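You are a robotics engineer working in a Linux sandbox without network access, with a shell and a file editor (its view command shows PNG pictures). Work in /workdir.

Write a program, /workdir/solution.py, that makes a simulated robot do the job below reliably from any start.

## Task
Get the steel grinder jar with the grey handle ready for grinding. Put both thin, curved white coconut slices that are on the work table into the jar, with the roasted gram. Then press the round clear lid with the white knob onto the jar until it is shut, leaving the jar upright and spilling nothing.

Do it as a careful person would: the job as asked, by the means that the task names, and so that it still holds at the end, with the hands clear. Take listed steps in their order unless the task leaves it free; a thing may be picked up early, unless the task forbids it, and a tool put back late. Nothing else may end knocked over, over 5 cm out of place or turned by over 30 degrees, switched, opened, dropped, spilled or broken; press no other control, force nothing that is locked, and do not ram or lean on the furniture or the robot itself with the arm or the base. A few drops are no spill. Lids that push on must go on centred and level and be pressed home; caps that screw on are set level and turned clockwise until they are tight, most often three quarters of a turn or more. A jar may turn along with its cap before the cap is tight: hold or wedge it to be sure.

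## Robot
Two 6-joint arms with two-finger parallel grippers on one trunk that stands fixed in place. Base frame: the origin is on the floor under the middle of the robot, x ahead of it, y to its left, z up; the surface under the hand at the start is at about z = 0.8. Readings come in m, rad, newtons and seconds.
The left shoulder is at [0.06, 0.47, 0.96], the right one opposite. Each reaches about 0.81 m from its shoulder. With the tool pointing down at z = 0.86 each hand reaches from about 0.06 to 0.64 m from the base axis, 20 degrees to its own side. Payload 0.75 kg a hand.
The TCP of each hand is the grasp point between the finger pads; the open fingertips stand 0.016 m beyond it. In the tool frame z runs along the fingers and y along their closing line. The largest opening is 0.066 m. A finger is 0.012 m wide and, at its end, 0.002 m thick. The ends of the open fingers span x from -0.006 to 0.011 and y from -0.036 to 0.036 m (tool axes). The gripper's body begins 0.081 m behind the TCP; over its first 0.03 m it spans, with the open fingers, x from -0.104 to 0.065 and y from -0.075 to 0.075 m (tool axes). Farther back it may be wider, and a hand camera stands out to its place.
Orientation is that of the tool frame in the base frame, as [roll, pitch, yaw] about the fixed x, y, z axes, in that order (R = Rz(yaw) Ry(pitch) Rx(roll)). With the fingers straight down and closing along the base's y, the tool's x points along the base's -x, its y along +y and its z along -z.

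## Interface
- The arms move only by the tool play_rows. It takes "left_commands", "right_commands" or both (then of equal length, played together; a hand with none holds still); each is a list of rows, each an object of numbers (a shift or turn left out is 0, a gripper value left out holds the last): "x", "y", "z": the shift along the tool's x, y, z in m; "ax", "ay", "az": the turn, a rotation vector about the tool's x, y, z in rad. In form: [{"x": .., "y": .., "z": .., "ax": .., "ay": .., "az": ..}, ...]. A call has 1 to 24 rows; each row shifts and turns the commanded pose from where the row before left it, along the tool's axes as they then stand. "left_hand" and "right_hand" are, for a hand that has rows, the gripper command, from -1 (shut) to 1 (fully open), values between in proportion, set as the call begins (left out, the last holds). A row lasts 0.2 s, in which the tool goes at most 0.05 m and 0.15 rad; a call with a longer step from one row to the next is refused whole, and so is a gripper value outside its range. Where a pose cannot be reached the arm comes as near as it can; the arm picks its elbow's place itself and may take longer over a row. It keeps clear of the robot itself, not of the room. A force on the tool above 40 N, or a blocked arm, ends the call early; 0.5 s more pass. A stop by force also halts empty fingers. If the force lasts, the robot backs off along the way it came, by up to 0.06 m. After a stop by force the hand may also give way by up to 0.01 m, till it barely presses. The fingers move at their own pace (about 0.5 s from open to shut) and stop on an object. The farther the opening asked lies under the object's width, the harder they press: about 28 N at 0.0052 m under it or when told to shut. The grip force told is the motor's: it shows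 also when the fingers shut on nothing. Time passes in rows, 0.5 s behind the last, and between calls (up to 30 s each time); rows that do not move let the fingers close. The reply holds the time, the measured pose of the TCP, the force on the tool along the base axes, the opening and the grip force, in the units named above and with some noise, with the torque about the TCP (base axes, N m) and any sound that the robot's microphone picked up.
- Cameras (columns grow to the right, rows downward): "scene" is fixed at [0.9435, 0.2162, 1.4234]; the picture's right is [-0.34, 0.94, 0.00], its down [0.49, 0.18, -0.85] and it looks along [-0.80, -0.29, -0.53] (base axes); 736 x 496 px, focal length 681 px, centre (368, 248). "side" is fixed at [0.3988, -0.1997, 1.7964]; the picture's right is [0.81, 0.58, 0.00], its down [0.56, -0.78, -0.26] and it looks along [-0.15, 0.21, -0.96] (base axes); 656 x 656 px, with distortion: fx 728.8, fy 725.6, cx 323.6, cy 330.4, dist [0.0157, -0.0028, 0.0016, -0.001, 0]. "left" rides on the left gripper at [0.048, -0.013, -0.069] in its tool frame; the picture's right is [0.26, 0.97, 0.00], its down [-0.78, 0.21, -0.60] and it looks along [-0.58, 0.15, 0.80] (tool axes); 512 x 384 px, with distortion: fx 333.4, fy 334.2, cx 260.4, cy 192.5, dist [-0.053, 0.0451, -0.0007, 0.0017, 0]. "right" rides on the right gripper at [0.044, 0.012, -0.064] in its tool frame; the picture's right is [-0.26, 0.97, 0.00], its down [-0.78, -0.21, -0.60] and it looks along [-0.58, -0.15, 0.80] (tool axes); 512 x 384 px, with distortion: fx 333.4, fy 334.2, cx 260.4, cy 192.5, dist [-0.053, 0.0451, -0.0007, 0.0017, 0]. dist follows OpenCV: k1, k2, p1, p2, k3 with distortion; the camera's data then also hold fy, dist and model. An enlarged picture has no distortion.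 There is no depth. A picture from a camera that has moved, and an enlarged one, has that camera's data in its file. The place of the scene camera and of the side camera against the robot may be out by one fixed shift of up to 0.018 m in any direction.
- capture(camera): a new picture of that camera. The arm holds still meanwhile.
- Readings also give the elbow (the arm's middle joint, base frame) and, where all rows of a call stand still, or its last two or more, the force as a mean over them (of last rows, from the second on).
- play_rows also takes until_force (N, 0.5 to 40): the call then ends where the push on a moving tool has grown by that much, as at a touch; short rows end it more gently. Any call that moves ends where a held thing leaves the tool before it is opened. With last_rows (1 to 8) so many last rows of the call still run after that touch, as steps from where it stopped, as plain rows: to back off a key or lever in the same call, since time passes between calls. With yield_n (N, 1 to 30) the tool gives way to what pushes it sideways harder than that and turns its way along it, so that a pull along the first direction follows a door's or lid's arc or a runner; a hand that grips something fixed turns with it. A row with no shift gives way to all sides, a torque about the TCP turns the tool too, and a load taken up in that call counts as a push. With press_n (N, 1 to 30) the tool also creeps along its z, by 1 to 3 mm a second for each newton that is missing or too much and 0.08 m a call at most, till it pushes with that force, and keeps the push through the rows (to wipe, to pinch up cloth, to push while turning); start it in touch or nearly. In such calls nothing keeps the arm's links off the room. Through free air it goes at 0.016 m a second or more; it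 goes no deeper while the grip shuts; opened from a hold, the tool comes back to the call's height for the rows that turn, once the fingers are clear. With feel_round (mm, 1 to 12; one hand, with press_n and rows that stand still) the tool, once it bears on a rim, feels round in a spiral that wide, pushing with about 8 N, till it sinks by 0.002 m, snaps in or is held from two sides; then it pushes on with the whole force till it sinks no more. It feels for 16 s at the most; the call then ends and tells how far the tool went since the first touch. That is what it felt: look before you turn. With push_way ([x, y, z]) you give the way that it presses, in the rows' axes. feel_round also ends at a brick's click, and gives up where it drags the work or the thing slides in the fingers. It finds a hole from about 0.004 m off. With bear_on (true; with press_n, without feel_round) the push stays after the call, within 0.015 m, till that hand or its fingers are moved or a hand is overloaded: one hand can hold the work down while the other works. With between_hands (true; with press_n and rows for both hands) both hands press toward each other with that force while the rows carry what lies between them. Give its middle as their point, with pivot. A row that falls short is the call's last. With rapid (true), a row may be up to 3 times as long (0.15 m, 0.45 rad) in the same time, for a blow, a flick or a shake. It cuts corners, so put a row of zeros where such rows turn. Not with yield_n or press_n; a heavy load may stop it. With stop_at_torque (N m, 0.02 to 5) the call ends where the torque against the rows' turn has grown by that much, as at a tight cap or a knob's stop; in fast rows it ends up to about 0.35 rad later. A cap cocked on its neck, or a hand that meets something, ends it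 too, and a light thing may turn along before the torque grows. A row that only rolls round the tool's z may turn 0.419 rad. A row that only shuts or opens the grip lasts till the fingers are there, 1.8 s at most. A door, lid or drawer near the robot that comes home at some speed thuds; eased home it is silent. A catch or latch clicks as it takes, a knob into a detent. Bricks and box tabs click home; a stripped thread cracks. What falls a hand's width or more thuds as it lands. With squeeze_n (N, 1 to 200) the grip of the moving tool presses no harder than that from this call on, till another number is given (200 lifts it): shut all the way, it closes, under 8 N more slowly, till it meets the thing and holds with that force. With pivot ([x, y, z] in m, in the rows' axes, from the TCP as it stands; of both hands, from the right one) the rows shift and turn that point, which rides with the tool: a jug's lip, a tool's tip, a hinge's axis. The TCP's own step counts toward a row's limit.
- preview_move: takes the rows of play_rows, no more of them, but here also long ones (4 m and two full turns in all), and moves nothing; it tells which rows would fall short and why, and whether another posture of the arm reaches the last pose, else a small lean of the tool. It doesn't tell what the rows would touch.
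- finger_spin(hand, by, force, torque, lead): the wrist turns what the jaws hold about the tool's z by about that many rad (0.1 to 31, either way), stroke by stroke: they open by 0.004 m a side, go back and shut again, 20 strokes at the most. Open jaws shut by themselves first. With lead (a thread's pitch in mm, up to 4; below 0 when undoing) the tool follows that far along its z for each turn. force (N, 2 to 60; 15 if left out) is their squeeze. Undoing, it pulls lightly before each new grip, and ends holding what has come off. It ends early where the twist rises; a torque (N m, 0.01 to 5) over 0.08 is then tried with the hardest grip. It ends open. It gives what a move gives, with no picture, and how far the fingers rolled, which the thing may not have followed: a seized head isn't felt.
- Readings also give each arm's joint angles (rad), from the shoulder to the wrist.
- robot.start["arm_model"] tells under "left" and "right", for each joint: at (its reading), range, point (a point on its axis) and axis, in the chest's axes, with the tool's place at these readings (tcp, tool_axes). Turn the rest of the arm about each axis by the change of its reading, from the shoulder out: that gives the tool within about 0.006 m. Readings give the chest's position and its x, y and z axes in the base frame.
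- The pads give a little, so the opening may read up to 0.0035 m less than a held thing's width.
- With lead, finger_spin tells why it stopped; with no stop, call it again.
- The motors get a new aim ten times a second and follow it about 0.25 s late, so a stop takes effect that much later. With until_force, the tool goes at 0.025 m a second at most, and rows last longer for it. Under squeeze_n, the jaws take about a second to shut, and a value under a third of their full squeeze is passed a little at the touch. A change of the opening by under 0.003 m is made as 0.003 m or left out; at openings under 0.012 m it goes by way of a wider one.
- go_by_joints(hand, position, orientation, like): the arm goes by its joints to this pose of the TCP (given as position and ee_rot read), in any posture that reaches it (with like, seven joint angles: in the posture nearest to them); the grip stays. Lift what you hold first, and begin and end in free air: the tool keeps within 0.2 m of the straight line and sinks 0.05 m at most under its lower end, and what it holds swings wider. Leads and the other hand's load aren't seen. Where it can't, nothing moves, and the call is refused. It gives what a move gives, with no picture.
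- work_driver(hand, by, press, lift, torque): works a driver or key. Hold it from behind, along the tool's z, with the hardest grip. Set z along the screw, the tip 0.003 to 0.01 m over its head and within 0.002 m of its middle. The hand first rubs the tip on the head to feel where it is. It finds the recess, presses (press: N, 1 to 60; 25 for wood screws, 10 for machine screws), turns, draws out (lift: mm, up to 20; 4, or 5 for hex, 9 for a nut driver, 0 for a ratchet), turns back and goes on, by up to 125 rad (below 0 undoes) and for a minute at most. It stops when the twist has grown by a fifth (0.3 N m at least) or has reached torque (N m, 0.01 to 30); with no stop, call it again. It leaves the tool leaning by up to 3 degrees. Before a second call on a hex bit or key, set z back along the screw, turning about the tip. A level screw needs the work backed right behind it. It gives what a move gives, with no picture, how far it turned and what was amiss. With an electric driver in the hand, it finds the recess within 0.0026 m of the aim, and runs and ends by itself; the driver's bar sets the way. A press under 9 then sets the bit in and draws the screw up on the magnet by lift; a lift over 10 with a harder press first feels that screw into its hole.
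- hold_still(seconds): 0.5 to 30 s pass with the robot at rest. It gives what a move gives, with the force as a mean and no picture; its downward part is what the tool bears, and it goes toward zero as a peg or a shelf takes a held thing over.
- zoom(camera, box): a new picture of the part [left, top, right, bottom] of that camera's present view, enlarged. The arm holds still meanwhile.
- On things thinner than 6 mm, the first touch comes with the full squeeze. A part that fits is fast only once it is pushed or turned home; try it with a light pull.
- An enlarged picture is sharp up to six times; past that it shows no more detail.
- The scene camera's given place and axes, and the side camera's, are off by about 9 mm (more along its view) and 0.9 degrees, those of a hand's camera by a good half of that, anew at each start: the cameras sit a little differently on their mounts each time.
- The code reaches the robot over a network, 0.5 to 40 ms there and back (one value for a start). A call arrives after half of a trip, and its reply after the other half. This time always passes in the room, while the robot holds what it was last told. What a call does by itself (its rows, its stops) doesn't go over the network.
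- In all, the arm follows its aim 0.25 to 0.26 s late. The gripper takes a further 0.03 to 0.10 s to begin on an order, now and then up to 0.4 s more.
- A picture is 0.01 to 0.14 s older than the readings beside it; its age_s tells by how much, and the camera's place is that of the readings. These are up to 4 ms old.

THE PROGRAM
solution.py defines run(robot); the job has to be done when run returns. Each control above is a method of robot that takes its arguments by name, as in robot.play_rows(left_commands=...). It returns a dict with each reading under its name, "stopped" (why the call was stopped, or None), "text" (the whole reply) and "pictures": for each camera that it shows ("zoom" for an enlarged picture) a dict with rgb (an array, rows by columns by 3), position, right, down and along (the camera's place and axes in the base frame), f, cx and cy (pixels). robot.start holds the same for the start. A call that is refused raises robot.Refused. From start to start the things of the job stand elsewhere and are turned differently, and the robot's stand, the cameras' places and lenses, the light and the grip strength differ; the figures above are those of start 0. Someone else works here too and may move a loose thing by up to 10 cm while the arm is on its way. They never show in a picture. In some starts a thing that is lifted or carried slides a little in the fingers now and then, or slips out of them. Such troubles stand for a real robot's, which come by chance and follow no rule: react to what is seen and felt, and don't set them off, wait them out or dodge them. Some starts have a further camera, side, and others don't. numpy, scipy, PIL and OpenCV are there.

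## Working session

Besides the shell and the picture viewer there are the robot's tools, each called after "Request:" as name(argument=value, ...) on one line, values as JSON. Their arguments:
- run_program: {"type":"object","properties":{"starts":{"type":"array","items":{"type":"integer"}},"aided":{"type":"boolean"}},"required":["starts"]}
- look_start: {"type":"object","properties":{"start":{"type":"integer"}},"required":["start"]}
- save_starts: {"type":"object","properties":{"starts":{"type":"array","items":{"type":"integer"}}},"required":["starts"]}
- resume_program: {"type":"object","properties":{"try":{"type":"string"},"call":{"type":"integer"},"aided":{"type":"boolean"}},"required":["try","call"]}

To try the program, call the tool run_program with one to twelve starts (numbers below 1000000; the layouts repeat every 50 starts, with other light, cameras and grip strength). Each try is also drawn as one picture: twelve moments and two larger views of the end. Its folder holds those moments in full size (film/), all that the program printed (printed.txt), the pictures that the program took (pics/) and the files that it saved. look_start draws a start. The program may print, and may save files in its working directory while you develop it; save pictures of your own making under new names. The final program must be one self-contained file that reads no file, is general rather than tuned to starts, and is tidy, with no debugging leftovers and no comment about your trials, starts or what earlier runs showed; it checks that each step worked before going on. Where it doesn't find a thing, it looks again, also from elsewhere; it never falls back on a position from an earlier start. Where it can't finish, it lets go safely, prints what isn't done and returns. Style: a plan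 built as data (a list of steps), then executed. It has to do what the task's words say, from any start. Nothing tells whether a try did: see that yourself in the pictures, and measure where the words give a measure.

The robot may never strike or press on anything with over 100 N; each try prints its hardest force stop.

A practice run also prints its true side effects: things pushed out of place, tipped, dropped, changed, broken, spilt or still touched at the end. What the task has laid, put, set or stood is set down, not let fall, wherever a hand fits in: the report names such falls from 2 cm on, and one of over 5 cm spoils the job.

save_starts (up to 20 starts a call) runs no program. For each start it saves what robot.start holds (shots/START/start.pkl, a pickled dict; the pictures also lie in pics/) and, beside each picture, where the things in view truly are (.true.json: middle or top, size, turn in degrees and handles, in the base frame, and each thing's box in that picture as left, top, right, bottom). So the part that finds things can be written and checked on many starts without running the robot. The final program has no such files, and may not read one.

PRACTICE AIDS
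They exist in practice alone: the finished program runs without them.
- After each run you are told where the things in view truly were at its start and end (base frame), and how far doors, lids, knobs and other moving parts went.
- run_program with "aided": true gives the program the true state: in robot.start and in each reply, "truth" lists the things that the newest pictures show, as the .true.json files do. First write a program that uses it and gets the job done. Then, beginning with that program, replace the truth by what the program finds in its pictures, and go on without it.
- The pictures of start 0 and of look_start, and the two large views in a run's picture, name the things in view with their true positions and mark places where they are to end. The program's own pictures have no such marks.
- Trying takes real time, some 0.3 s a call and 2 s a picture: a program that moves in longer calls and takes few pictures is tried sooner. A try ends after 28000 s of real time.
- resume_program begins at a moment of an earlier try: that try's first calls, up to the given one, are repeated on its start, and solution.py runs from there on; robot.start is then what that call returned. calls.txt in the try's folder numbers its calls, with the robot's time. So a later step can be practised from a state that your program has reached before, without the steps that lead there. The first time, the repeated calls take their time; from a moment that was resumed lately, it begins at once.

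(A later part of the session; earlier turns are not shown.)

```bash
cd /workdir; cat dev/vl.py; cat dev/src/7_job.py
```

```text
import sys,glob,pickle; sys.path.insert(0,'/workdir/dev')
src=''.join(open(f).read() for f in sorted(glob.glob('/workdir/dev/src/*.py')))
exec(compile(src,'src','exec'))
from mont import grid as mgrid, save, truth
np.set_printoptions(linewidth=200,suppress=True,precision=4)
def mk(d):
    v=View.__new__(View); v.__dict__.update(d); v.rgb=v.rgb.astype('f4'); return v
def loadv(run):
    D=pickle.load(open(f'/workdir/runs/{run}/views.pkl','rb'))
    return [mk(d) for d in D['survey']],[mk(d) for d in D['extra']],D['truth']
def u8(a): return np.ascontiguousarray(np.clip(a,0,255).astype('u1'))
def draw(im,v,pts,col=(255,0,0),sc=1):
    for u in v.pixels(pts):
        if abs(u).max()<5000: cv2.circle(im,tuple(np.round((u+0.5)*sc-0.5).astype(int).tolist()),0,col,-1)
def circ(c,r,z,n=120): return direction(np.linspace(0,2*np.pi,n,endpoint=False))*r+[c[0],c[1],z]


# ----------------------------------------------------------------------------------- the job

# Poses of the left hand for looking over the table (x, y, z, heading and pitch in degrees);
# the right hand mirrors them.
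SURVEY = ((0.20, 0.27, 1.10, -15, -12), (0.22, 0.08, 1.08, -15, -12), (0.38, 0.36, 1.08, -105, -10),
          (0.36, 0.20, 1.00, -95, 0), (0.50, 0.22, 1.02, 175, -10), (0.34, 0.04, 1.00, 70, -5))
SURVEY_SHIFTS = ((0.0, 0.0), (0.0, -0.03), (0.0, 0.05))     # for looking again from elsewhere
SPARE_SPOTS = box(np.arange(0.065, 0.25, 0.02), np.arange(-0.28, 0.29, 0.02), [TABLE])    # from the near edge
AROUND_RIM = cylinder((0.08, 0.09), (0.07, 0.15))
SLICES = 2
SLICE_SQUEEZE = 7.5     # a slice breaks under a firm grip
HANDOVER_COST = 15.0
OFF_THE_LATCH = np.array([-0.0008, 0.0, 0.0])   # the latch stands close beside the lid's way down
EMPTY = 0.0007          # the opening under which the fingers hold nothing


class Job:
    """What is known of the things, and the actions that the plan is made of."""

    def __init__(self, robot):
        self.mishaps = Trouble, robot.Refused, ValueError, cv2.error    # the last two from useless pictures
        self.arms = [Arm(robot, name) for name in ("left", "right")]
        self.table = None
        self.misses = 0                 # surveys in a row that did not find everything
        self.jar = self.lid = None      # poses of their feet
        self.lid_in_hand = None
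        self.lid_aim = OFF_THE_LATCH    # where the lid is aimed, from the jar's middle
        self.slices = []                # those on the table
        self.tried = []                 # the grasps made on slices so far
        self.released = 0               # the slices let go over the gram
        self.loaded = 0                 # the slices known to lie in the jar
        self.parked = False

    def other(self, arm):
        return self.arms[arm is self.arms[0]]

    @property
    def snapped(self):
        return any(arm.snapped for arm in self.arms)

    @property
    def shut(self):
        """Whether the lid was heard to go home, and was last seen to sit on the jar."""
        if self.lid is None or not self.snapped:
            return False
        return np.linalg.norm(self.lid[:3, 3] - self.jar[:3, 3] - UP * SEAT) < 0.007 and tilt_of(self.lid) < 0.05

    # Looking.

    def look(self, arm, points=None):
        """A picture from a hand. A whole one is placed by the table's grain, and refines the hand's pose."""
        view = arm.capture(points)
        view.mask_fingers()
        modelled = view.hand
        if points is None and self.table.settle(view):
            arm.touch_up = view.hand @ np.linalg.inv(modelled)
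        else:
            view.hand, view.pose = arm.touch_up @ view.hand, arm.touch_up @ view.pose
        return view

    def watch(self, worker):
        """An enlarged picture of the jar's top from the hand that isn't working."""
        return self.look(self.other(worker), place(self.jar, AROUND_RIM))

    def sweep(self, arm, take):
        """Pictures of the table from all round, each made by take()."""
        self.other(arm).park()
        arm.rise()
        arm.grip(OPEN)
        ahead, aside = SURVEY_SHIFTS[self.misses % len(SURVEY_SHIFTS)]
        views = []
        for x, y, z, heading, pitch in SURVEY:
            position = x + ahead, arm.side * (y + aside), z
            arm.move(hand_pose(position, arm.side * np.radians(heading), np.radians(pitch)))
            views.append(take())
        arm.park()
        return views

    def calibrate(self):
        """Calibrates both arms on their first sweeps, and gives the pictures of these."""
        shots = []
        for arm in self.arms:
            views = self.sweep(arm, arm.capture)
            find_mount(arm, views)
            for view in views:
                arm.locate(view)
                view.mask_fingers()
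                shots.append((arm, view))
        self.table = TableMap(shots)
        return [view for _, view in shots]

    def survey(self):
        """Finds the jar, the lid and the slices anew."""
        if self.table is None:
            views = self.calibrate()
        else:
            views = [view for arm in self.arms for view in self.sweep(arm, lambda: self.look(arm))]
        self.misses += 1
        self.slices = []
        area = Grid(WORK_AREA, 0.002)
        jar, self.lid = find_jar(views, area), find_standing(views, LID_RING, area)
        if self.lid is None and self.jar is not None:
            self.lid = find_standing(views, LID_RING, Grid.around(self.jar[:2, 3], 0.06, 0.002), TABLE + SEAT, 5)
            jar = self.jar if jar is None and self.lid is not None else jar
        if jar is None or self.lid is None:
            raise Trouble(f"the {'jar' if jar is None else 'lid'} is not in sight")
        self.jar = jar
        if self.loaded < SLICES:
            hidden = place(jar, JAR_BODY), place(jar, JAR_HANDLE), place(self.lid, LID_BODY)
            area = Grid(WORK_AREA, 0.001)
            self.slices = find_slices(paleness(views, area, hidden), area, not self.released)[:SLICES]
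            counts = [self.released, SLICES - len(self.slices)]
            counts.append(self.count_slices() if any(counts) else 0)
            self.loaded = self.released = int(np.median(counts))
        if len(self.slices) + self.loaded >= SLICES:
            self.misses = 0

    def look_down(self, target):
        """Brings the hand that gets there best to look straight down on a target; gives that arm."""
        options = [option for slant, pitch in ((0, -25), (6, -20), (12, -10))
                   for option in viewpoints(target, 0.23, np.radians(slant), np.radians(pitch))]
        choices = [(cheapest(arm, options, self.jar), arm) for arm in self.arms]
        choices = [(option.cost + 3 * apart(arm.pose[:3, 3], target), option, arm) for option, arm in choices if option]
        if not choices:
            raise Trouble("no hand can look down on the jar")
        _, option, arm = min(choices, key=lambda choice: choice[0])
        self.post_watcher(arm, option.pose[:3, 3])
        arm.grip(OPEN)
        arm.travel(option.pose)
        return arm

    def count_slices(self):
        """How many slices are to be seen in the jar."""
        for _ in range(3):
            arm = self.look_down(np.r_[self.jar[:2, 3], GRAM])
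            if self.check_jar(arm):
                view = self.look(arm, place(self.jar, cylinder((0.06, GRAM - TABLE))))
                return slices_in_jar(view, self.jar)
        raise Trouble("the jar does not stay put")

    def post_watcher(self, worker, *places):
        """Brings the other hand to where it sees the jar and keeps off the worker at these places."""
        watcher, rim = self.other(worker), self.jar[:3, 3] + UP * 0.1
        options = []
        for distance, slant, pitch in ((0.4, 49, 20), (0.47, 49, 20), (0.5, 58, 28), (0.6, 62, 30)):
            for option in viewpoints(rim, distance, np.radians(slant), np.radians(pitch)):
                spot = option.pose[:3, 3]
                if all(apart(spot, each) > 0.22 and watcher.side * (spot - each)[1] > 0.15 for each in (rim, *places)):
                    sight = np.linspace(spot, rim, 12)[:-2]
                    free = min([0.11] + [apart(point, each) for point in sight for each in places])
                    cost = 3 * apart(spot, watcher.pose[:3, 3]) - 8 * watcher.side * (spot - rim)[1] - 60 * free
                    options.append(replace(option, cost=option.cost + cost))
        choice = cheapest(watcher, options, self.jar)
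        if choice is None:
            watcher.park()
        elif np.abs(gap(watcher.pose, choice.pose)).max() > 0.05:
            watcher.travel(choice.pose)
            watcher.grip(OPEN)
            self.look(watcher)

    def check_jar(self, worker):
        """Measures the jar anew with both hands' cameras; tells whether it has stayed where it was."""
        before, own = self.jar, self.look(worker)
        jar = fit_band([own, self.watch(worker)], JAR_RIM, before)
        if jar is None or apart(jar[:3, 3], before[:3, 3]) > 0.004:
            views = [own, self.look(self.other(worker))]
            centre = search_band(views, JAR_RIM, Grid.around(before[:2, 3], 0.12, 0.002))[0]
            views[1] = self.look(self.other(worker), AROUND_RIM + np.r_[centre, TABLE])
            jar = find_jar(views, Grid.around(centre, 0.01, 0.002))
        if jar is None:
            raise Trouble("the jar is no longer in sight")
        self.jar = jar
        return apart(jar[:3, 3], before[:3, 3]) < 0.004

    # Picking up and putting down.

    def choose_pick(self, grasps, goals, lid):
        """The arm and the grasp by which a thing is best brought to one of goals(arm, grasp), or handed over."""
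        plans = []
        for pitch, arm in product(PITCHES, self.arms):
            least = min((cost for cost, _, _ in plans), default=np.inf)
            grasp = cheapest(arm, (each for each in grasps if each.pitch == pitch and each.cost < least), self.jar, lid)
            if grasp and grasp.cost < least:
                goal = cheapest(arm, goals(arm, grasp), self.jar)
                plans.append((grasp.cost + (goal.cost if goal else HANDOVER_COST), arm, grasp))
        return min(plans, key=lambda plan: plan[0], default=(None, None, None))[1:]

    def approach(self, arm, grasp):
        """Brings the open hand to a little over a grasp, and gives its picture from there."""
        self.post_watcher(arm, grasp.pose[:3, 3])
        arm.rise()
        arm.grip(grasp.opening)
        arm.travel(grasp.pose)
        way = arm.way_up(grasp.pose)
        arm.move(way[5], 0.03)
        open_jar_near = self.lid[2, 3] < TABLE + SEAT / 2 and apart(grasp.pose[:3, 3], self.jar[:3, 3]) < 0.3
        if open_jar_near and not self.check_jar(arm):
            raise Trouble("the jar has been moved")
        arm.move(way[3], 0.02)
        arm.move(arm.raised(grasp.pose, 0.028), 0.02)
        return self.look(arm)

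    def lift(self, arm, grasp):
        arm.load = replace(grasp.load, width=arm.opening)
        arm.move(arm.raised(arm.pose, 0.014), 0.012, within=0.004)
        self.check_load(arm)

    @staticmethod
    def check_load(arm):
        if arm.opening < max(arm.load.width - 0.006, EMPTY):
            raise Trouble("it has slipped in the fingers")

    @staticmethod
    def let_go(arm, wider=0.012):
        arm.grip(np.clip(arm.opening + wider, 0.018, OPEN))
        arm.load = None
        arm.rise()

    def carry(self, arm, pose):
        """Brings the load level to over or under a pose, and then to it. It stays low where the way is free."""
        level = hand_pose(place(pose, arm.load.foot), heading_of(pose), arm.load.pitch, point=arm.load.foot)
        way = np.linspace(arm.pose[:3, 3], level[:3, 3], 20) * [1, 1, 0] + UP * (TABLE + 0.05)
        free = clearance(way, self.jar, self.lid) > 0.025 + np.linalg.norm(arm.load.points[:, :2], axis=1).max()
        height = TABLE + (0.043 if free else JAR_TOP + 0.025)
        for end in (arm.pose, level):
            arm.move(arm.raised(end, height - place(end, arm.load.foot)[2]), 0.02)
        arm.move(pose, 0.02)
        self.check_load(arm)

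    def spare_spots(self, shoulder, start):
        """Free spots of the table, each with a cost that grows away from `start` and out of easy reach."""
        for spot in SPARE_SPOTS + [self.table.near_edge, 0.0, 0.0]:
            room = clearance(LID_BODY + spot, self.jar, self.lid)
            if room > 0.015 and all(apart(spot, arc.middle) > 0.09 for arc in self.slices):
                yield 100 * max(apart(spot, shoulder), 0.5) + 100 * max(0.05 - room, 0) + 10 * apart(spot, start), spot

    def set_down(self, arm):
        """Puts the load on a free spot of the table, within reach of the arm nearest to the jar."""
        shoulder = min((each.shoulder for each in self.arms), key=lambda point: apart(point, self.jar[:3, 3]))
        options = [Option(cost, hand_pose(spot, heading, arm.load.pitch, point=arm.load.foot))
                   for cost, spot in self.spare_spots(shoulder, arm.pose[:3, 3]) for heading in HEADINGS]
        spot = cheapest(arm, options, self.jar, self.lid)
        if spot is None:
            raise Trouble("there is no free spot to put it down")
        self.other(arm).park()
        self.carry(arm, arm.raised(spot.pose, 0.025))
        self.look(arm)
        arm.lower(shifted(spot.pose, -UP * 0.002))
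        arm.ease()
        self.let_go(arm)

    def free_hands(self):
        """Puts down whatever is held, and takes the hands up."""
        for arm in self.arms:
            arm.play([arm.command] * 5)
            if arm.load is not None and arm.opening > EMPTY and arm.squeeze > 1.5 and not self.shut:
                self.set_down(arm)
            elif arm.load is not None or arm.squeeze > 1.5:
                self.let_go(arm)
            arm.rise()

    # The slices.

    def awkward(self, spot, arm):
        """How hard it would be for an arm to get a slice from this spot of the table."""
        spot = np.r_[spot[:2], TABLE]
        room = min([clearance(spot[None], self.jar, self.lid)] + [apart(spot, arc.middle) for arc in self.slices])
        return 100 * np.maximum([0.1 - room, apart(spot, arm.shoulder) - 0.54,
                                 2 * (self.table.near_edge + 0.09 - spot[0])], 0).sum()

    def gateway(self, arm, start):
        """The side from which a slice comes to the jar: near, off the handle, and open enough to get it back."""
        def cost(outward):
            climb, gate = (self.jar[:3, 3] + distance * outward for distance in (CLIMB, GATE))
            spots = np.vstack([np.linspace(start, climb, 5), np.linspace(climb, gate, 3)])
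            nearest = min(apart(spot, self.jar[:3, 3]) for spot in np.linspace(start, climb, 20))
            return (10 * apart(start, climb) + 0.25 * sum(self.awkward(spot, arm) for spot in spots)
                    + 300 * max(0.09 - nearest, 0))

        return min((outward for outward in direction(HEADINGS) if outward @ self.jar[:3, 0] < 0.6), key=cost)

    def drops(self, arm, grasp):
        return slice_drops(self.jar, grasp.load, self.gateway(arm, grasp.pose[:3, 3]))

    def failures(self, grasp):
        """How often a grasp much like this one has left a slice lying there."""
        gaps = [gap(old.pose, grasp.pose) for old in self.tried if old.pitch == grasp.pitch]
        return sum(np.linalg.norm(each[:3]) < 0.012 and np.linalg.norm(each[3:]) < 0.4 for each in gaps)

    def choose_grasp(self, grasps):
        """The arm and the grasp for a slice: if may be, a new one, on the table and off the other slice."""
        others, rated = np.vstack([NO_POINTS] + [arc.line for arc in self.slices]), []
        for grasp in grasps:
            x, y, _ = (place(np.linalg.inv(grasp.pose), others) - FINGERTIP).T
            in_the_way = (np.abs(x) < 0.011) & (np.abs(y) < grasp.opening / 2 + 0.008)
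            overhang = self.table.near_edge + 0.003 - place(grasp.pose, fingertips(grasp.opening))[:, 0].min()
            cost = 3 * self.failures(grasp) + 5 * in_the_way.sum() + 600 * max(overhang, 0)
            rated.append(replace(grasp, cost=grasp.cost + cost))
        return self.choose_pick(rated, self.drops, self.lid)

    def come_to_slice(self, arm, option, arc):
        if not shows_slice(self.approach(arm, option), arc):
            raise Trouble("the slice is no longer where it was")

    @staticmethod
    def land(arm, pose):
        """Rests the fingertips on the table; tells how far over the pose they have met it."""
        met = min(arm.touch_down(shifted(pose, -UP * 0.002)) - 0.002, (arm.pose - pose)[2, 3])
        if met > 0.0035:
            raise Trouble("a finger has landed on something")
        if met < -0.005:
            raise Trouble("the fingertips have missed the table")
        return met

    def pinch(self, arm, grasp):
        """Brings the fingertips down on both sides of a slice, and shuts them gently."""
        for _ in range(4):
            self.land(arm, grasp.pose)
            if abs((np.linalg.inv(grasp.pose) @ arm.pose)[0, 3]) < 0.0028:
                arm.grip(max(grasp.load.width - 0.012, 0.0), SLICE_SQUEEZE)
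                if arm.opening < grasp.load.width - 0.005:
                    raise Trouble("the fingers have missed the slice")
                if arm.opening < grasp.load.width + 0.005:
                    return
                arm.grip(grasp.opening)
            arm.move(arm.raised(grasp.pose, 0.012), 0.012)
        raise Trouble("the fingers do not close on the slice")

    def landing(self, push):
        """Where the fingertips feel for the table: at the start of a stroke, unless that is beyond the edge."""
        return push.pose if place(push.pose, FINGERTIP)[0] > self.table.near_edge + 0.008 else push.way[-1]

    def choose_push(self, arc):
        """The arm and the stroke that push a slice toward where an upright hand can get at it."""
        def awkward(spot):
            return min(self.awkward(spot, arm) for arm in self.arms)

        def can_land(push):
            spot = place(self.landing(push), FINGERTIP)
            return spot[0] > self.table.near_edge + 0.008 and min(apart(spot, each) for each in arc.line) > 0.015

        room, shifts = min(clearance(arc.line, self.jar, self.lid), ROOM), []
        for shift in np.vstack([length * direction(HEADINGS) for length in (0.04, 0.07, 0.1)]):
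            gain = awkward(arc.middle) - awkward(arc.middle + shift)
            swept = np.linspace(arc.line, arc.line + shift, 8).reshape(-1, 3)
            if gain > 0.5 and clearance(swept, self.jar, self.lid) > room - 0.002:
                shifts.append((shift, 10 * np.linalg.norm(shift) - gain))
        for asides in ((0.0,), (-0.008, 0.008), (-0.015, 0.015)):
            pushes = [push for (shift, cost), aside in product(shifts, asides)
                      for push in slice_pushes(arc, shift, aside, cost) if can_land(push)]
            choices = [(arm, push) for arm in self.arms if (push := cheapest(arm, pushes, self.jar, self.lid))]
            if choices:
                return min(choices, key=lambda choice: choice[1].cost)
        return None, None

    def push_slice(self, arm, push, arc):
        """Makes a stroke with the fingertips just over the table."""
        self.come_to_slice(arm, push, arc)
        landing = self.landing(push)
        arm.move(shifted(landing, UP * 0.02), 0.02)
        skim = UP * (self.land(arm, landing) + 0.0008)
        for pose in (landing, push.pose):
            arm.move(shifted(pose, UP * 0.015), 0.02)
        arm.lower(shifted(push.pose, skim))
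        for pose in (push.pose, *push.way):
            arm.move(shifted(pose, skim), 0.008)
            if apart(arm.pose[:3, 3], pose[:3, 3]) > 0.008:
                raise Trouble("the fingertips have caught on something")
        arm.rise()

    def lay_slice(self, arm, crossing, drop, outward):
        """Takes a slice over the jar's rim, in short steps down a gentle slope, and lets it go over the gram."""
        inside = (place(crossing.way[0], FINGERTIP) - self.jar[:3, 3]) @ outward + 0.003
        distances = np.arange(inside, CLIMB - 0.005, 0.011)[::-1]
        slope = [over_the_rim(self.jar, crossing.pose, arm.load, distance * outward, room)
                 for distance, room in zip(distances, np.interp(distances - inside, (0.0, 0.095), SLOPE))]
        outside = np.count_nonzero(distances > 0.05)
        for pose in slope[:outside]:
            arm.move(pose, 0.012)
        self.check_load(arm)
        self.released += 1
        for pose in (*slope[outside:], *crossing.way, shifted(drop.pose, UP * 0.01)):
            arm.move(pose, 0.012)
        if arm.lower(drop.pose, 0.005) > 0.015:
            raise Trouble("the hand does not get down to the gram")
        self.let_go(arm, drop.opening - arm.opening)

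    def bring_slice(self, arm):
        """Carries a slice into the jar, wherever that now is, or else to where the other hand can take it on."""
        for _ in range(3):
            jar, outward = self.jar, self.gateway(arm, arm.pose[:3, 3])
            drop = cheapest(arm, slice_drops(jar, arm.load, outward), jar, self.lid)
            crossing = drop and cheapest(arm, rim_crossings(jar, drop.pose, arm.load, outward), jar, self.lid)
            if crossing is None:
                return self.set_down(arm)
            self.post_watcher(arm, arm.pose[:3, 3], crossing.pose[:3, 3])
            self.carry(arm, crossing.pose)
            if self.check_jar(arm):
                shift = (self.jar - jar)[:3, 3]
                self.lay_slice(arm, crossing.shifted(shift), drop.shifted(shift), outward)
                self.loaded = min(self.count_slices(), self.released)
                return
        raise Trouble("the jar does not stay put")

    def load_slice(self):
        """Brings one slice from the table onto the gram, or else to where it is easier to get at."""
        if not self.slices:
            raise Trouble("no slice is in sight on the table")
        arc = self.slices.pop(0)
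        grasps = list(end_grasps(arc) if arc.tight else cross_grasps(arc))
        arm, grasp = self.choose_grasp(each for each in grasps if self.failures(each) < 2)
        if arm is None:
            arm, push = self.choose_push(arc)
            if arm is not None:
                return self.push_slice(arm, push, arc)
            arm, grasp = self.choose_grasp([*grasps, *makeshift_grasps(arc)] if arc.tight else grasps)
        if arm is None:
            raise Trouble("no hand can get at the slice")
        self.come_to_slice(arm, grasp, arc)
        self.tried.append(grasp)
        self.pinch(arm, grasp)
        self.lift(arm, grasp)
        self.bring_slice(arm)

    # The lid.

    def seats(self, arm, grasp):
        """The hand's poses with the lid, held by this grasp, on the jar."""
        return knob_grasps(frame(position=self.jar[:3, 3] + UP * SEAT), [grasp.pitch])

    def take_lid(self):
        """Lifts the lid by its knob; gives the arm and the grasp."""
        arm, grasp = self.choose_pick(list(knob_grasps(self.lid, PITCHES)), self.seats, None)
        if arm is None:
            raise Trouble("no hand can get at the lid")
        lid = fit_band([self.approach(arm, grasp)], LID_RING, self.lid, 3)
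        if lid is None:
            raise Trouble("the lid is no longer where it was")
        pose = shifted(grasp.pose, lid[:3, 3] - self.lid[:3, 3])
        if arm.lower(pose) > 0.003:
            raise Trouble("a finger has landed on something")
        arm.move(pose, 0.012, within=0.0015)
        arm.grip(0.0)
        if not 0.022 < arm.opening < 0.035:
            raise Trouble("the fingers have missed the lid's knob")
        self.lid_in_hand, self.lid = np.linalg.inv(arm.pose) @ lid, None
        self.lift(arm, grasp)
        arm.rise()
        return arm, grasp

    def bring_lid(self, arm, grasp):
        """Carries the lid to a little over the jar, wherever that now is; tells whether the arm reaches there."""
        for _ in range(3):
            seat = cheapest(arm, self.seats(arm, grasp), self.jar)
            if seat is None:
                return False
            self.post_watcher(arm)
            arm.travel(seat.pose)
            arm.move(arm.raised(seat.pose, 0.04), 0.02)
            self.check_load(arm)
            if self.check_jar(arm):
                return True
        raise Trouble("the jar does not stay put")

    def held_lid(self, arm):
        """The lid's pose: its tilt as the other hand sees it, its place as this one does."""
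        self.check_load(arm)
        own, other = self.look(arm), self.watch(arm)
        lid = fit_band([own, other], LID_RING, own.hand @ self.lid_in_hand, 5, (0.012, 0.005, 0.002))
        if lid is None:
            raise Trouble("the lid does not show in the fingers")
        for view, free in ((other, 5), (own, 3)):
            refined = fit_band([view], LID_RING, lid, free, (0.003, 0.002))
            lid = lid if refined is None else refined
        self.lid_in_hand = np.linalg.inv(own.hand) @ lid
        return lid

    def seated_hand(self, arm, shift):
        """The hand's pose, turned as little as may be, that holds the lid level and so far off its seat."""
        lid = self.held_lid(arm)
        change = np.r_[self.jar[:3, 3] + UP * SEAT + shift - lid[:3, 3], np.cross(lid[:3, 2], UP)]
        return nudge(change, lid[:3, 3]) @ arm.pose

    def seat_lid(self, arm):
        """Lowers the lid until its skirt is inside the jar's rim; tells whether it got there.

        A lid that catches on the rim leans toward the side that it has to go to. One that stays
        level has met the latch.
        """
        aside = self.jar[:3, :3] @ self.lid_aim
        for height in (0.02, 0.011):
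            arm.move(self.seated_hand(arm, aside + UP * height), 0.012, within=0.0015)
        arm.lower(self.seated_hand(arm, aside), 0.002)
        lid = np.linalg.inv(self.jar) @ self.held_lid(arm)
        if lid[2, 3] + LID_RING.radius * tilt_of(lid) < JAR_TOP - 0.0007:
            return True
        way = lid[:3, 2] * [1, 1, 0] if tilt_of(lid) > 0.025 else OFF_THE_LATCH
        self.lid_aim = self.lid_aim + 0.001 * way / np.linalg.norm(way)
        arm.ease()
        return False

    def press(self, arm):
        """Presses straight down, harder and harder, until the lid snaps home or the arm nears its limit."""
        start = arm.pose
        for _ in range(14):
            if self.snapped or arm.force[2] > 28 or np.linalg.norm(arm.force) > 35:
                break
            arm.move(shifted(start, UP * (arm.pose[2, 3] - start[2, 3] - 0.004)), 0.012)
        arm.ease()

    def close_jar(self):
        """Takes the lid by its knob, sets it on the jar and presses it home."""
        arm, grasp = self.take_lid()
        self.lid_aim = OFF_THE_LATCH
        for each in self.arms:
            each.snapped = False
        for _ in range(5):
            if not self.bring_lid(arm, grasp):
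                return self.set_down(arm)
            try:
                if self.seat_lid(arm):
                    self.press(arm)
            except Trouble as trouble:
                self.check_load(arm)
                print(f"while setting the lid on: {trouble}")
            if self.snapped:
                break
        else:
            raise Trouble("the lid does not go home")
        self.lid = frame(position=self.jar[:3, 3] + UP * SEAT)
        self.let_go(arm)
        arm = self.look_down(self.lid[:3, 3] - UP * 0.04)
        self.lid = fit_band([self.look(arm), self.watch(arm)], LID_RING, self.lid, 5, (0.01, 0.005, 0.002))

    def clear_hands(self):
        for arm in self.arms:
            arm.park()
        self.parked = True


@dataclass(frozen=True)
class Step:
    name: str
    act: object
    done: object
    tries: int


PLAN = [
    Step("find the jar, its lid and the slices", Job.survey, lambda job: job.lid is not None and job.slices, 4),
    Step("put the first slice into the jar", Job.load_slice, lambda job: job.loaded >= 1, 18),
    Step("put the second slice into the jar", Job.load_slice, lambda job: job.loaded >= 2, 18),
    Step("press the lid shut", Job.close_jar, lambda job: job.shut, 6),
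    Step("take the hands clear", Job.clear_hands, lambda job: job.parked, 2),
]


def carry_out(job, step):
    """Tries a step until its check holds; before each further try, looks at everything anew."""
    for attempt in range(step.tries):
        try:
            if attempt:
                job.free_hands()
                job.survey()
            if not step.done(job):
                step.act(job)
            if step.done(job):
                return True
        except job.mishaps as trouble:
            print(f"{step.name}: {trouble}")
    return False


def run(robot):
    job = Job(robot)
    for index, step in enumerate(PLAN):
        if not carry_out(job, step):
            for tidy_up in (job.free_hands, job.clear_hands):
                try:
                    tidy_up()
                except job.mishaps as trouble:
                    print(f"while stopping: {trouble}")
            print("Not done: " + "; ".join(later.name for later in PLAN[index:]) + ".")
            return
    print("Done: both slices are in the jar and its lid is shut.")
```

```bash
cd /workdir; cat dev/src/1_head.py dev/src/2_view.py; cat dev/src/6_plan.py
```

```text
"""Puts two coconut slices into a grinder jar and presses the jar's lid shut.

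The arms' readings are some millimetres and degrees off, so the program first calibrates both
arms against the grain of the table, as their hand cameras see it. Everything after that is
measured and planned in the table's frame. Poses are 4 x 4 matrices; units are m, rad and N.
"""
from dataclasses import dataclass, replace
from functools import lru_cache
from itertools import product

import cv2
import numpy as np
from scipy import ndimage
from scipy.optimize import least_squares
from scipy.spatial import cKDTree
from scipy.spatial.transform import Rotation

TABLE = 0.8
WORK_AREA = (0.14, -0.48, 0.68, 0.48)       # least x, least y, greatest x, greatest y
UP = np.array([0.0, 0.0, 1.0])

# The hand, in its tool frame.
OPEN = 0.066
FINGERTIP = np.array([0.003, 0.0, 0.016])
FINGER_SECTIONS = (         # z, least x, greatest x, thickness
    (0.016, -0.002, 0.008, 0.002),
    (-0.015, -0.014, 0.013, 0.014),
    (-0.045, -0.026, 0.018, 0.032),
    (-0.065, -0.027, 0.020, 0.034))
HAND_PARTS = (              # least x, greatest x, greatest y, the z at which the part begins
    (-0.024, 0.024, 0.077, -0.076),
    (-0.033, 0.033, 0.077, -0.092),
    (0.020, 0.068, 0.032, -0.060),
    (-0.113, -0.030, 0.034, -0.092))
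CAMERA = np.array([0.046, 0.0, -0.067])
WRIST = np.array([0.0, 0.0, -0.2])
WRIST_REACH = 0.585
FULL_SQUEEZE = 200
LIGHT_PUSH = 5.0        # keeps the fingertips on the table and still lets them slide
FIRM_PUSH = 15.0        # more than the joints' friction ever shows on the way down
CRUISE = 1.19           # the wrist's height at which the hand passes over everything
OVER_THE_JAR = 0.95     # the height at which a load does
DEAD_BAND = np.array([0.003, 0.032, 0.008, 0.003, 0.009, 0.003])    # of each joint's friction


class Trouble(Exception):
    """A step did not work; the text says why."""


# ---------------------------------------------------------------------------------- geometry

def frame(rotation=np.eye(3), position=(0.0, 0.0, 0.0)):
    pose = np.eye(4)
    pose[:3, :3], pose[:3, 3] = rotation, position
    return pose


def turn(vector):
    return cv2.Rodrigues(np.array(vector, float))[0]


def turn_of(rotation):
    return Rotation.from_matrix(rotation).as_rotvec()


def place(pose, points):
    return np.asarray(points) @ pose[:3, :3].T + pose[:3, 3]


def nudge(change, about):
    """The motion that turns by change[3:] about a point and shifts by change[:3]."""
    rotation = turn(change[3:])
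    return frame(rotation, about - rotation @ about + change[:3])


def gap(pose, other):
    """The shift and the turn that lead from one pose to another."""
    return np.r_[other[:3, 3] - pose[:3, 3], turn_of(other[:3, :3] @ pose[:3, :3].T)]


def between(pose, other, share):
    return nudge(gap(pose, other) * share, pose[:3, 3]) @ pose


def shifted(pose, shift):
    return frame(position=shift) @ pose


def direction(angle):
    return np.stack([np.cos(angle), np.sin(angle), np.zeros_like(angle)], -1)


def tilt_of(pose):
    return float(np.arccos(min(pose[2, 2], 1.0)))


def apart(point, other):
    """The distance between two points as seen from above."""
    return float(np.hypot(point[0] - other[0], point[1] - other[1]))


def hand_pose(position, heading, pitch=0.0, roll=0.0, point=(0.0, 0.0, 0.0)):
    """The tool pose with its `point` at `position`, the fingers down and the camera facing `heading`.

    A positive pitch swings the fingers toward the heading, about their closing line; a roll
    swings them sideways.
    """
    rotation = turn(UP * heading) @ turn([roll, 0.0, 0.0]) @ turn([0.0, np.pi - pitch, 0.0])
    return frame(rotation, np.asarray(position) - rotation @ point)


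def heading_of(pose):
    return np.arctan2(-pose[0, 1], pose[1, 1])


def finger_corners(side, opening):
    return np.array([(x, side * (opening / 2 + y), z) for z, back, front, thickness in FINGER_SECTIONS
                     for x in (back, front) for y in (0.0, thickness)])


def fingertips(opening):
    return np.vstack([finger_corners(side, opening)[:4] for side in (-1, 1)])


# ---------------------------------------------------------------------------------- pictures

@dataclass
class Grid:
    """A level raster over the table; its columns run along x and its rows along y."""
    box: tuple
    step: float

    @classmethod
    def around(cls, centre, half, step):
        return cls((centre[0] - half, centre[1] - half, centre[0] + half, centre[1] + half), step)

    @property
    def size(self):
        return tuple(round((self.box[i + 2] - self.box[i]) / self.step) + 1 for i in (0, 1))

    def xy(self, cells):
        return np.asarray(cells, float) * self.step + self.box[:2]

    def points(self):
        return self.xy(np.stack(np.meshgrid(*map(np.arange, self.size)), -1))


class View:
    """A hand camera's picture without distortion, and the camera's pose."""

    def __init__(self, picture, opening):
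        self.lens = np.array([[picture["f"], 0, picture["cx"]],
                              [0, picture.get("fy", picture["f"]), picture["cy"]], [0, 0, 1.0]])
        height, width = picture["rgb"].shape[:2]
        bend = np.array(picture.get("dist", np.zeros(5)), float)
        maps = cv2.initUndistortRectifyMap(self.lens, bend, None, self.lens, (width, height), cv2.CV_32F)
        self.rgb = cv2.remap(picture["rgb"], *maps, cv2.INTER_CUBIC, borderMode=cv2.BORDER_REPLICATE)
        self.rgb = self.rgb.astype(np.float32)
        self.clear = np.zeros((height, width), np.uint8)
        self.clear[2:-2, 2:-2] = 1
        axes = np.array([picture["right"], picture["down"], picture["along"]]).T
        self.pose = frame(turn(turn_of(axes)), picture["position"])
        self.opening = opening
        self.joints = None
        self.hand = None

    def pixels(self, points):
        local = (np.asarray(points) - self.pose[:3, 3]) @ self.pose[:3, :3]
        return local[..., :2] / np.maximum(local[..., 2:], 0.005) * self.lens.diagonal()[:2] + self.lens[:2, 2]

    def rays(self, pixels):
        """The rays through these pixels, in the camera's axes."""
        return np.c_[(pixels - self.lens[:2, 2]) / self.lens.diagonal()[:2], np.ones(len(pixels))]

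    def without(self, points, margin=0.012):
        """The mask of clear pixels, less the outline of a convex body and a margin (rad) round it."""
        hull = cv2.convexHull(self.pixels(points).round().astype(np.int32))
        mask = cv2.fillConvexPoly(self.clear.copy(), hull, 0)
        return cv2.polylines(mask, [hull], True, 0, 2 * round(margin * self.lens[0, 0]) + 1)

    def mask_fingers(self):
        for side in (-1, 1):
            self.clear = self.without(place(self.hand, finger_corners(side, self.opening)))

    def from_above(self, grid, height, clear=None, slant=1.1):
        """The picture as it falls on a level plane, and where that is seen at under `slant` from above."""
        corner = np.r_[grid.box[:2], height] - self.pose[:3, 3]
        warp = self.lens @ self.pose[:3, :3].T @ np.c_[np.eye(3)[:, :2] * grid.step, corner]
        blur = 0.4 * grid.step * self.lens[0, 0] / (self.pose[2, 3] - height)
        rgb = cv2.GaussianBlur(self.rgb, (0, 0), blur) if blur > 0.6 else self.rgb
        rgb = cv2.warpPerspective(rgb, warp, grid.size, flags=cv2.INTER_LINEAR | cv2.WARP_INVERSE_MAP)
        seen = cv2.warpPerspective(self.clear if clear is None else clear, warp, grid.size,
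                                   flags=cv2.INTER_NEAREST | cv2.WARP_INVERSE_MAP)
        offset = np.linalg.norm(grid.points() - self.pose[:2, 3], axis=-1)
        return rgb, (seen > 0) & (offset < np.tan(slant) * (self.pose[2, 3] - height))


def masked_blur(image, seen, sigma):
    weight = seen.astype(np.float32)
    return (cv2.GaussianBlur(image * weight, (0, 0), sigma)
            / np.maximum(cv2.GaussianBlur(weight, (0, 0), sigma), 1e-3))




# ------------------------------------------------------------------------ choosing hand poses

PITCHES = np.radians([0, -10, 10, -20, 20, -30, 30])
HEADINGS = np.radians(np.arange(0, 360, 15))
NO_POINTS = np.zeros((0, 3))
PUSH_OPENING = 0.012
PUSH_LEANS = np.radians([(pitch, 0) for pitch in range(-40, 41, 10)] + [(0, roll) for roll in (-20, 20, -38, 38)]
                        + list(product((-25, 25), (-25, 25))))     # pitch and roll
LID_OPENING = 0.055
KNOB = np.array([0.0, 0.0, 0.045])      # where the TCP grips the lid, from the lid's foot
ROOM = 0.006                            # the least that the hand keeps from the things
TRUNK = (0.185, 0.835)                  # the x of the front of the robot's base plate, and the z of its top
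CLIMB = 0.145                           # how far from the jar's middle a slice is raised to the rim
GATE = 0.07                             # and where it begins to cross it
SLOPE = (0.0015, 0.012)                 # how high it is over the rim once across, and at first


@dataclass(frozen=True)
class Load:
    """A thing in the fingers."""
    pitch: float            # of the hand when the thing is level
    foot: np.ndarray        # a point that it stands on, in the tool frame
    points: np.ndarray      # its outline, in the tool frame
    width: float
    sag: float = 0.0        # how far it may swing down under the fingertips


@dataclass(frozen=True)
class Option:
    """A pose of the hand for some purpose; the more awkward, the more it costs."""
    cost: float
    pose: np.ndarray
    pitch: float = 0.0
    opening: float = OPEN
    way: tuple = ()         # further poses that the hand has to pass
    load: Load = None       # what the fingers will hold

    def shifted(self, shift):
        return replace(self, pose=shifted(self.pose, shift), way=tuple(shifted(pose, shift) for pose in self.way))

    def holding(self, foot, points, *sizes):
        to_tool = np.linalg.inv(self.pose)
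        return replace(self, load=Load(self.pitch, place(to_tool, foot), place(to_tool, points), *sizes))


@lru_cache
def hand_surface(opening):
    """Points all over the fingers, the camera and the gripper's body."""
    sections = [finger_corners(side, opening).reshape(-1, 4, 3) for side in (-1, 1)]
    fingers = [np.linspace(finger[:-1], finger[1:], 6).reshape(-1, 3) for finger in sections]
    parts = [box(np.linspace(back, front, 8), np.linspace(-half, half, round(half / 0.005)), (z, z - 0.015, z - 0.03))
             for back, front, half, z in HAND_PARTS]
    return np.vstack(fingers + parts)


def clearance(points, jar, lid=None):
    """The least distance from these points to the jar, the lid and the robot's body."""
    def over(sideways, upward):
        return np.hypot(np.maximum(sideways, 0), np.maximum(upward, 0)).min()

    x, y, z = place(np.linalg.inv(jar), points).T
    radius = np.hypot(x, y)
    least = min(over(np.abs(radius - 0.056) - 0.004, z - JAR_TOP), over(radius - 0.066, z - 0.04),
                over(np.max([0.053 - x, x - 0.104 - 0.14 * z, np.abs(y) - 0.016], 0), z - 0.113),
                over(points[:, 0] - TRUNK[0], points[:, 2] - TRUNK[1]))
    if lid is not None:
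        x, y, z = place(np.linalg.inv(lid), points).T
        least = min(least, over(np.hypot(x, y) - 0.06, z - 0.02), over(np.hypot(x, y) - 0.016, z - 0.047))
    return least


def fingertips_at(spot, heading, pitch, roll=0.0):
    """The hand's pose with its fingertips round a spot of the table, and their lowest edge on it."""
    height = 0.005 * abs(np.sin(pitch)) + (PUSH_OPENING / 2 + 0.002) * abs(np.sin(roll))
    return hand_pose(spot + UP * height, heading, pitch, roll, FINGERTIP)


def cross_grasps(arc):
    """Grasps across a slice. It is so thin that only upright fingers, their tips on the table, can lift it."""
    for way, side, skew in product(np.linspace(-0.012, 0.012, 5), (-1, 1), np.radians([0, -10, 10, -20, 20])):
        pose = fingertips_at(arc.at(way), arc.facing + way / arc.radius + side * np.pi / 2 + skew, 0.0)
        grasp = Option((130 * way) ** 2 + 6 * abs(skew), pose, 0.0, 0.022)
        yield grasp.holding(arc.middle, arc.outline, 0.007, 0.007 if arc.tight else 0.0)


def end_grasps(arc, pitch=0.0):
    """Grasps on both ends of a slice so tightly curved that, pinched across, it would roll over."""
    spot = (arc.line[0] + arc.line[-1]) / 2 + 0.003 * direction(arc.facing)
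    for flip in (np.pi, 0.0):
        grasp = Option(12 * pitch + 2.0 * (flip == 0), fingertips_at(spot, arc.facing + flip, pitch), pitch)
        yield grasp.holding(arc.middle, arc.outline, 0.042)


def makeshift_grasps(arc):
    """Less secure grasps on a tightly curved slice, for when no better one can be had."""
    yield from end_grasps(arc, np.radians(10))
    for grasp in cross_grasps(arc):
        yield replace(grasp, cost=grasp.cost + 6)


def slice_pushes(arc, shift, aside, cost):
    """Strokes of the fingertips along the table, so far off a slice's middle, that push it by about `shift`."""
    angle = np.arctan2(shift[1], shift[0])
    ahead, across = direction(angle), direction(angle + np.pi / 2)
    lane = arc.line.mean(0) + aside * across
    along, off = (arc.line - lane) @ ahead, np.abs((arc.line - lane) @ across)
    if off.min() > 0.004:
        return
    start = lane + ahead * (along[off < 0.013].min() - 0.016)
    for heading, (pitch, roll) in product(angle + HEADINGS[::2], PUSH_LEANS):
        pose = fingertips_at(start, heading, pitch, roll)
        askew = abs(np.sin(heading - angle)) + np.sin(arc.facing - angle) ** 2
        way = tuple(shifted(pose, share * (shift + 0.01 * ahead)) for share in np.linspace(0, 1, 9)[1:])
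        yield Option(cost + 2 * abs(pitch) + 4 * abs(roll) + 1.5 * askew, pose, pitch, PUSH_OPENING, way)


def over_the_rim(jar, pose, load, offset, room=0.0065):
    """The pose shifted so that a slice has so much room over the jar's rim, and is so far off its middle."""
    lowest = place(pose, np.vstack([load.points, fingertips(load.width)]))[:, 2].min() - load.sag
    shift = (jar[:3, 3] + offset - place(pose, FINGERTIP)) * [1, 1, 0]
    return shifted(pose, shift + UP * (TABLE + JAR_TOP + room - lowest))


def slice_drops(jar, load, outward):
    """Poses that hold a slice just over the gram, when it has come over the rim from `outward`.

    The fingertips stay over the spindle's top. The slice gets under the rim soonest with its back trailing.
    """
    opening = max(round(load.width + 0.006, 3), 0.018)
    asides, rolls = ((0.0,), (0,)) if load.width > 0.02 else ((0.0, -0.012, 0.012), (0, -10, 10, -20, 20))
    back, tips = load.foot - load.points.mean(0), fingertips(opening)
    for heading, pitch, roll, ahead, aside in product(HEADINGS, PITCHES, np.radians(rolls), (-0.001, 0.007), asides):
        pose = hand_pose(jar[:3, 3] + UP * JAR_TOP, heading, pitch, roll, (ahead, aside, -0.017))
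        x, y, z = (place(pose, load.points) - jar[:3, 3] * [1, 1, 0]).T
        radii = np.hypot(x, y)
        if radii.max() < 0.045:
            way = tuple(over_the_rim(jar, pose, load, distance * outward) for distance in (CLIMB, GATE))
            floor = np.where(radii < 0.016, SPINDLE + 0.004, GRAM + 0.006)
            lift = max((floor - z).max(), SPINDLE + 0.004 - place(pose, tips)[:, 2].min())
            cost = (3 * abs(pitch) + 3 * abs(roll) + max(1 - radii.min() / 0.012, 0)
                    + 0.5 * (1 - outward @ pose[:3, :3] @ back / np.linalg.norm(back)))
            for height in lift + np.array([0.0, 0.002, 0.005, 0.01]):
                fall = z.mean() + height - GRAM
                yield Option(cost + 400 * (fall - 0.013), shifted(pose, UP * height), pitch, opening, way)


def rim_crossings(jar, drop, load, outward):
    """Ways for a slice from beside the jar, over its rim, under it again as soon as may be, and on to a drop.

    A slice that slips high over the open jar falls far, so the cost grows with the length and
    the height of that stretch.
    """
    body = hand_surface(round(load.width, 3))
    body = np.vstack([body[body[:, 2] > -0.005], load.points])
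    rolls = (0,) if load.width > 0.02 else (0, -10, 10, -20, 20)
    for swing, pitch, roll in product(np.radians(np.arange(-75, 76, 15)), PITCHES, np.radians(rolls)):
        hand = hand_pose(np.zeros(3), heading_of(drop) + swing, pitch, roll)
        climb = over_the_rim(jar, hand, load, CLIMB * outward, SLOPE[1])
        middle = place(climb, load.points.mean(0)) - jar[:3, 3] - UP * JAR_TOP
        for length in np.arange(0.01, 0.07, 0.002):
            dipped = shifted(climb, (JAR_RIM.radius - length - middle @ outward) * outward - UP * (middle[2] + 0.003))
            if clearance(place(dipped, body), jar) > ROOM:
                break
        way = tuple(between(dipped, shifted(drop, UP * 0.01), share) for share in (0, 1 / 3, 2 / 3))
        yield Option(2e4 * length * (middle[2] - 0.009) + 0.3 * abs(swing), climb, pitch, round(load.width, 3), way)


def knob_grasps(lid, pitches):
    """Grasps on the knob of a lid at this pose; leaning toward the camera spoils its view."""
    for heading, pitch in product(HEADINGS, pitches):
        pose = lid @ hand_pose(KNOB, heading, pitch, point=(0.002, 0.0, 0.0))
        grasp = Option(3 * abs(pitch) + 10 * max(pitch, 0), pose, pitch, LID_OPENING)
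        yield grasp.holding(lid[:3, 3], place(lid, LID_BODY), 0.028)


def viewpoints(target, distance, slant, pitch):
    """Poses from which the hand's camera sees a target at this distance and slant from above."""
    for heading in HEADINGS:
        eye = target + distance * (UP * np.cos(slant) - direction(heading) * np.sin(slant))
        yield Option(distance * 10 + slant * 5, hand_pose(eye, heading, pitch, point=CAMERA), pitch)


def cheapest(arm, options, jar, lid=None):
    """The cheapest option that an arm can come down to clear of jar and lid, or None."""
    twist, ranked = arm.twist(arm.pose), []
    for option in options:
        poses = option.pose, *option.way[:1], *option.way[-1:]
        stretch = max(np.linalg.norm(arm.wrist(pose) + UP * 0.02) for pose in poses)
        if stretch < WRIST_REACH - 0.003 and all(abs(arm.twist(pose)) < 2.9 for pose in poses):
            strain = 70 * max(stretch - 0.562, 0) + 0.2 * abs(arm.twist(option.pose) - twist)
            ranked.append(replace(option, cost=option.cost + strain))
    best = None
    for option in sorted(ranked, key=lambda option: option.cost):
        if best and option.cost >= best.cost:
            break
        body = hand_surface(option.opening)
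        if all(clearance(place(pose, body), jar, lid) > ROOM for pose in (option.pose, *option.way)):
            way = arm.way_up(option.pose)
            room = clearance(np.vstack([place(pose, body) for pose in way]), jar, lid)
            cost = option.cost + 400 * max(0.013 - room, 0)
            if room > ROOM and (not best or cost < best.cost):
                if all(arm.joints_for(pose) is not None for pose in (way[0], way[-1], *option.way)):
                    best = replace(option, cost=cost)
    return best
```

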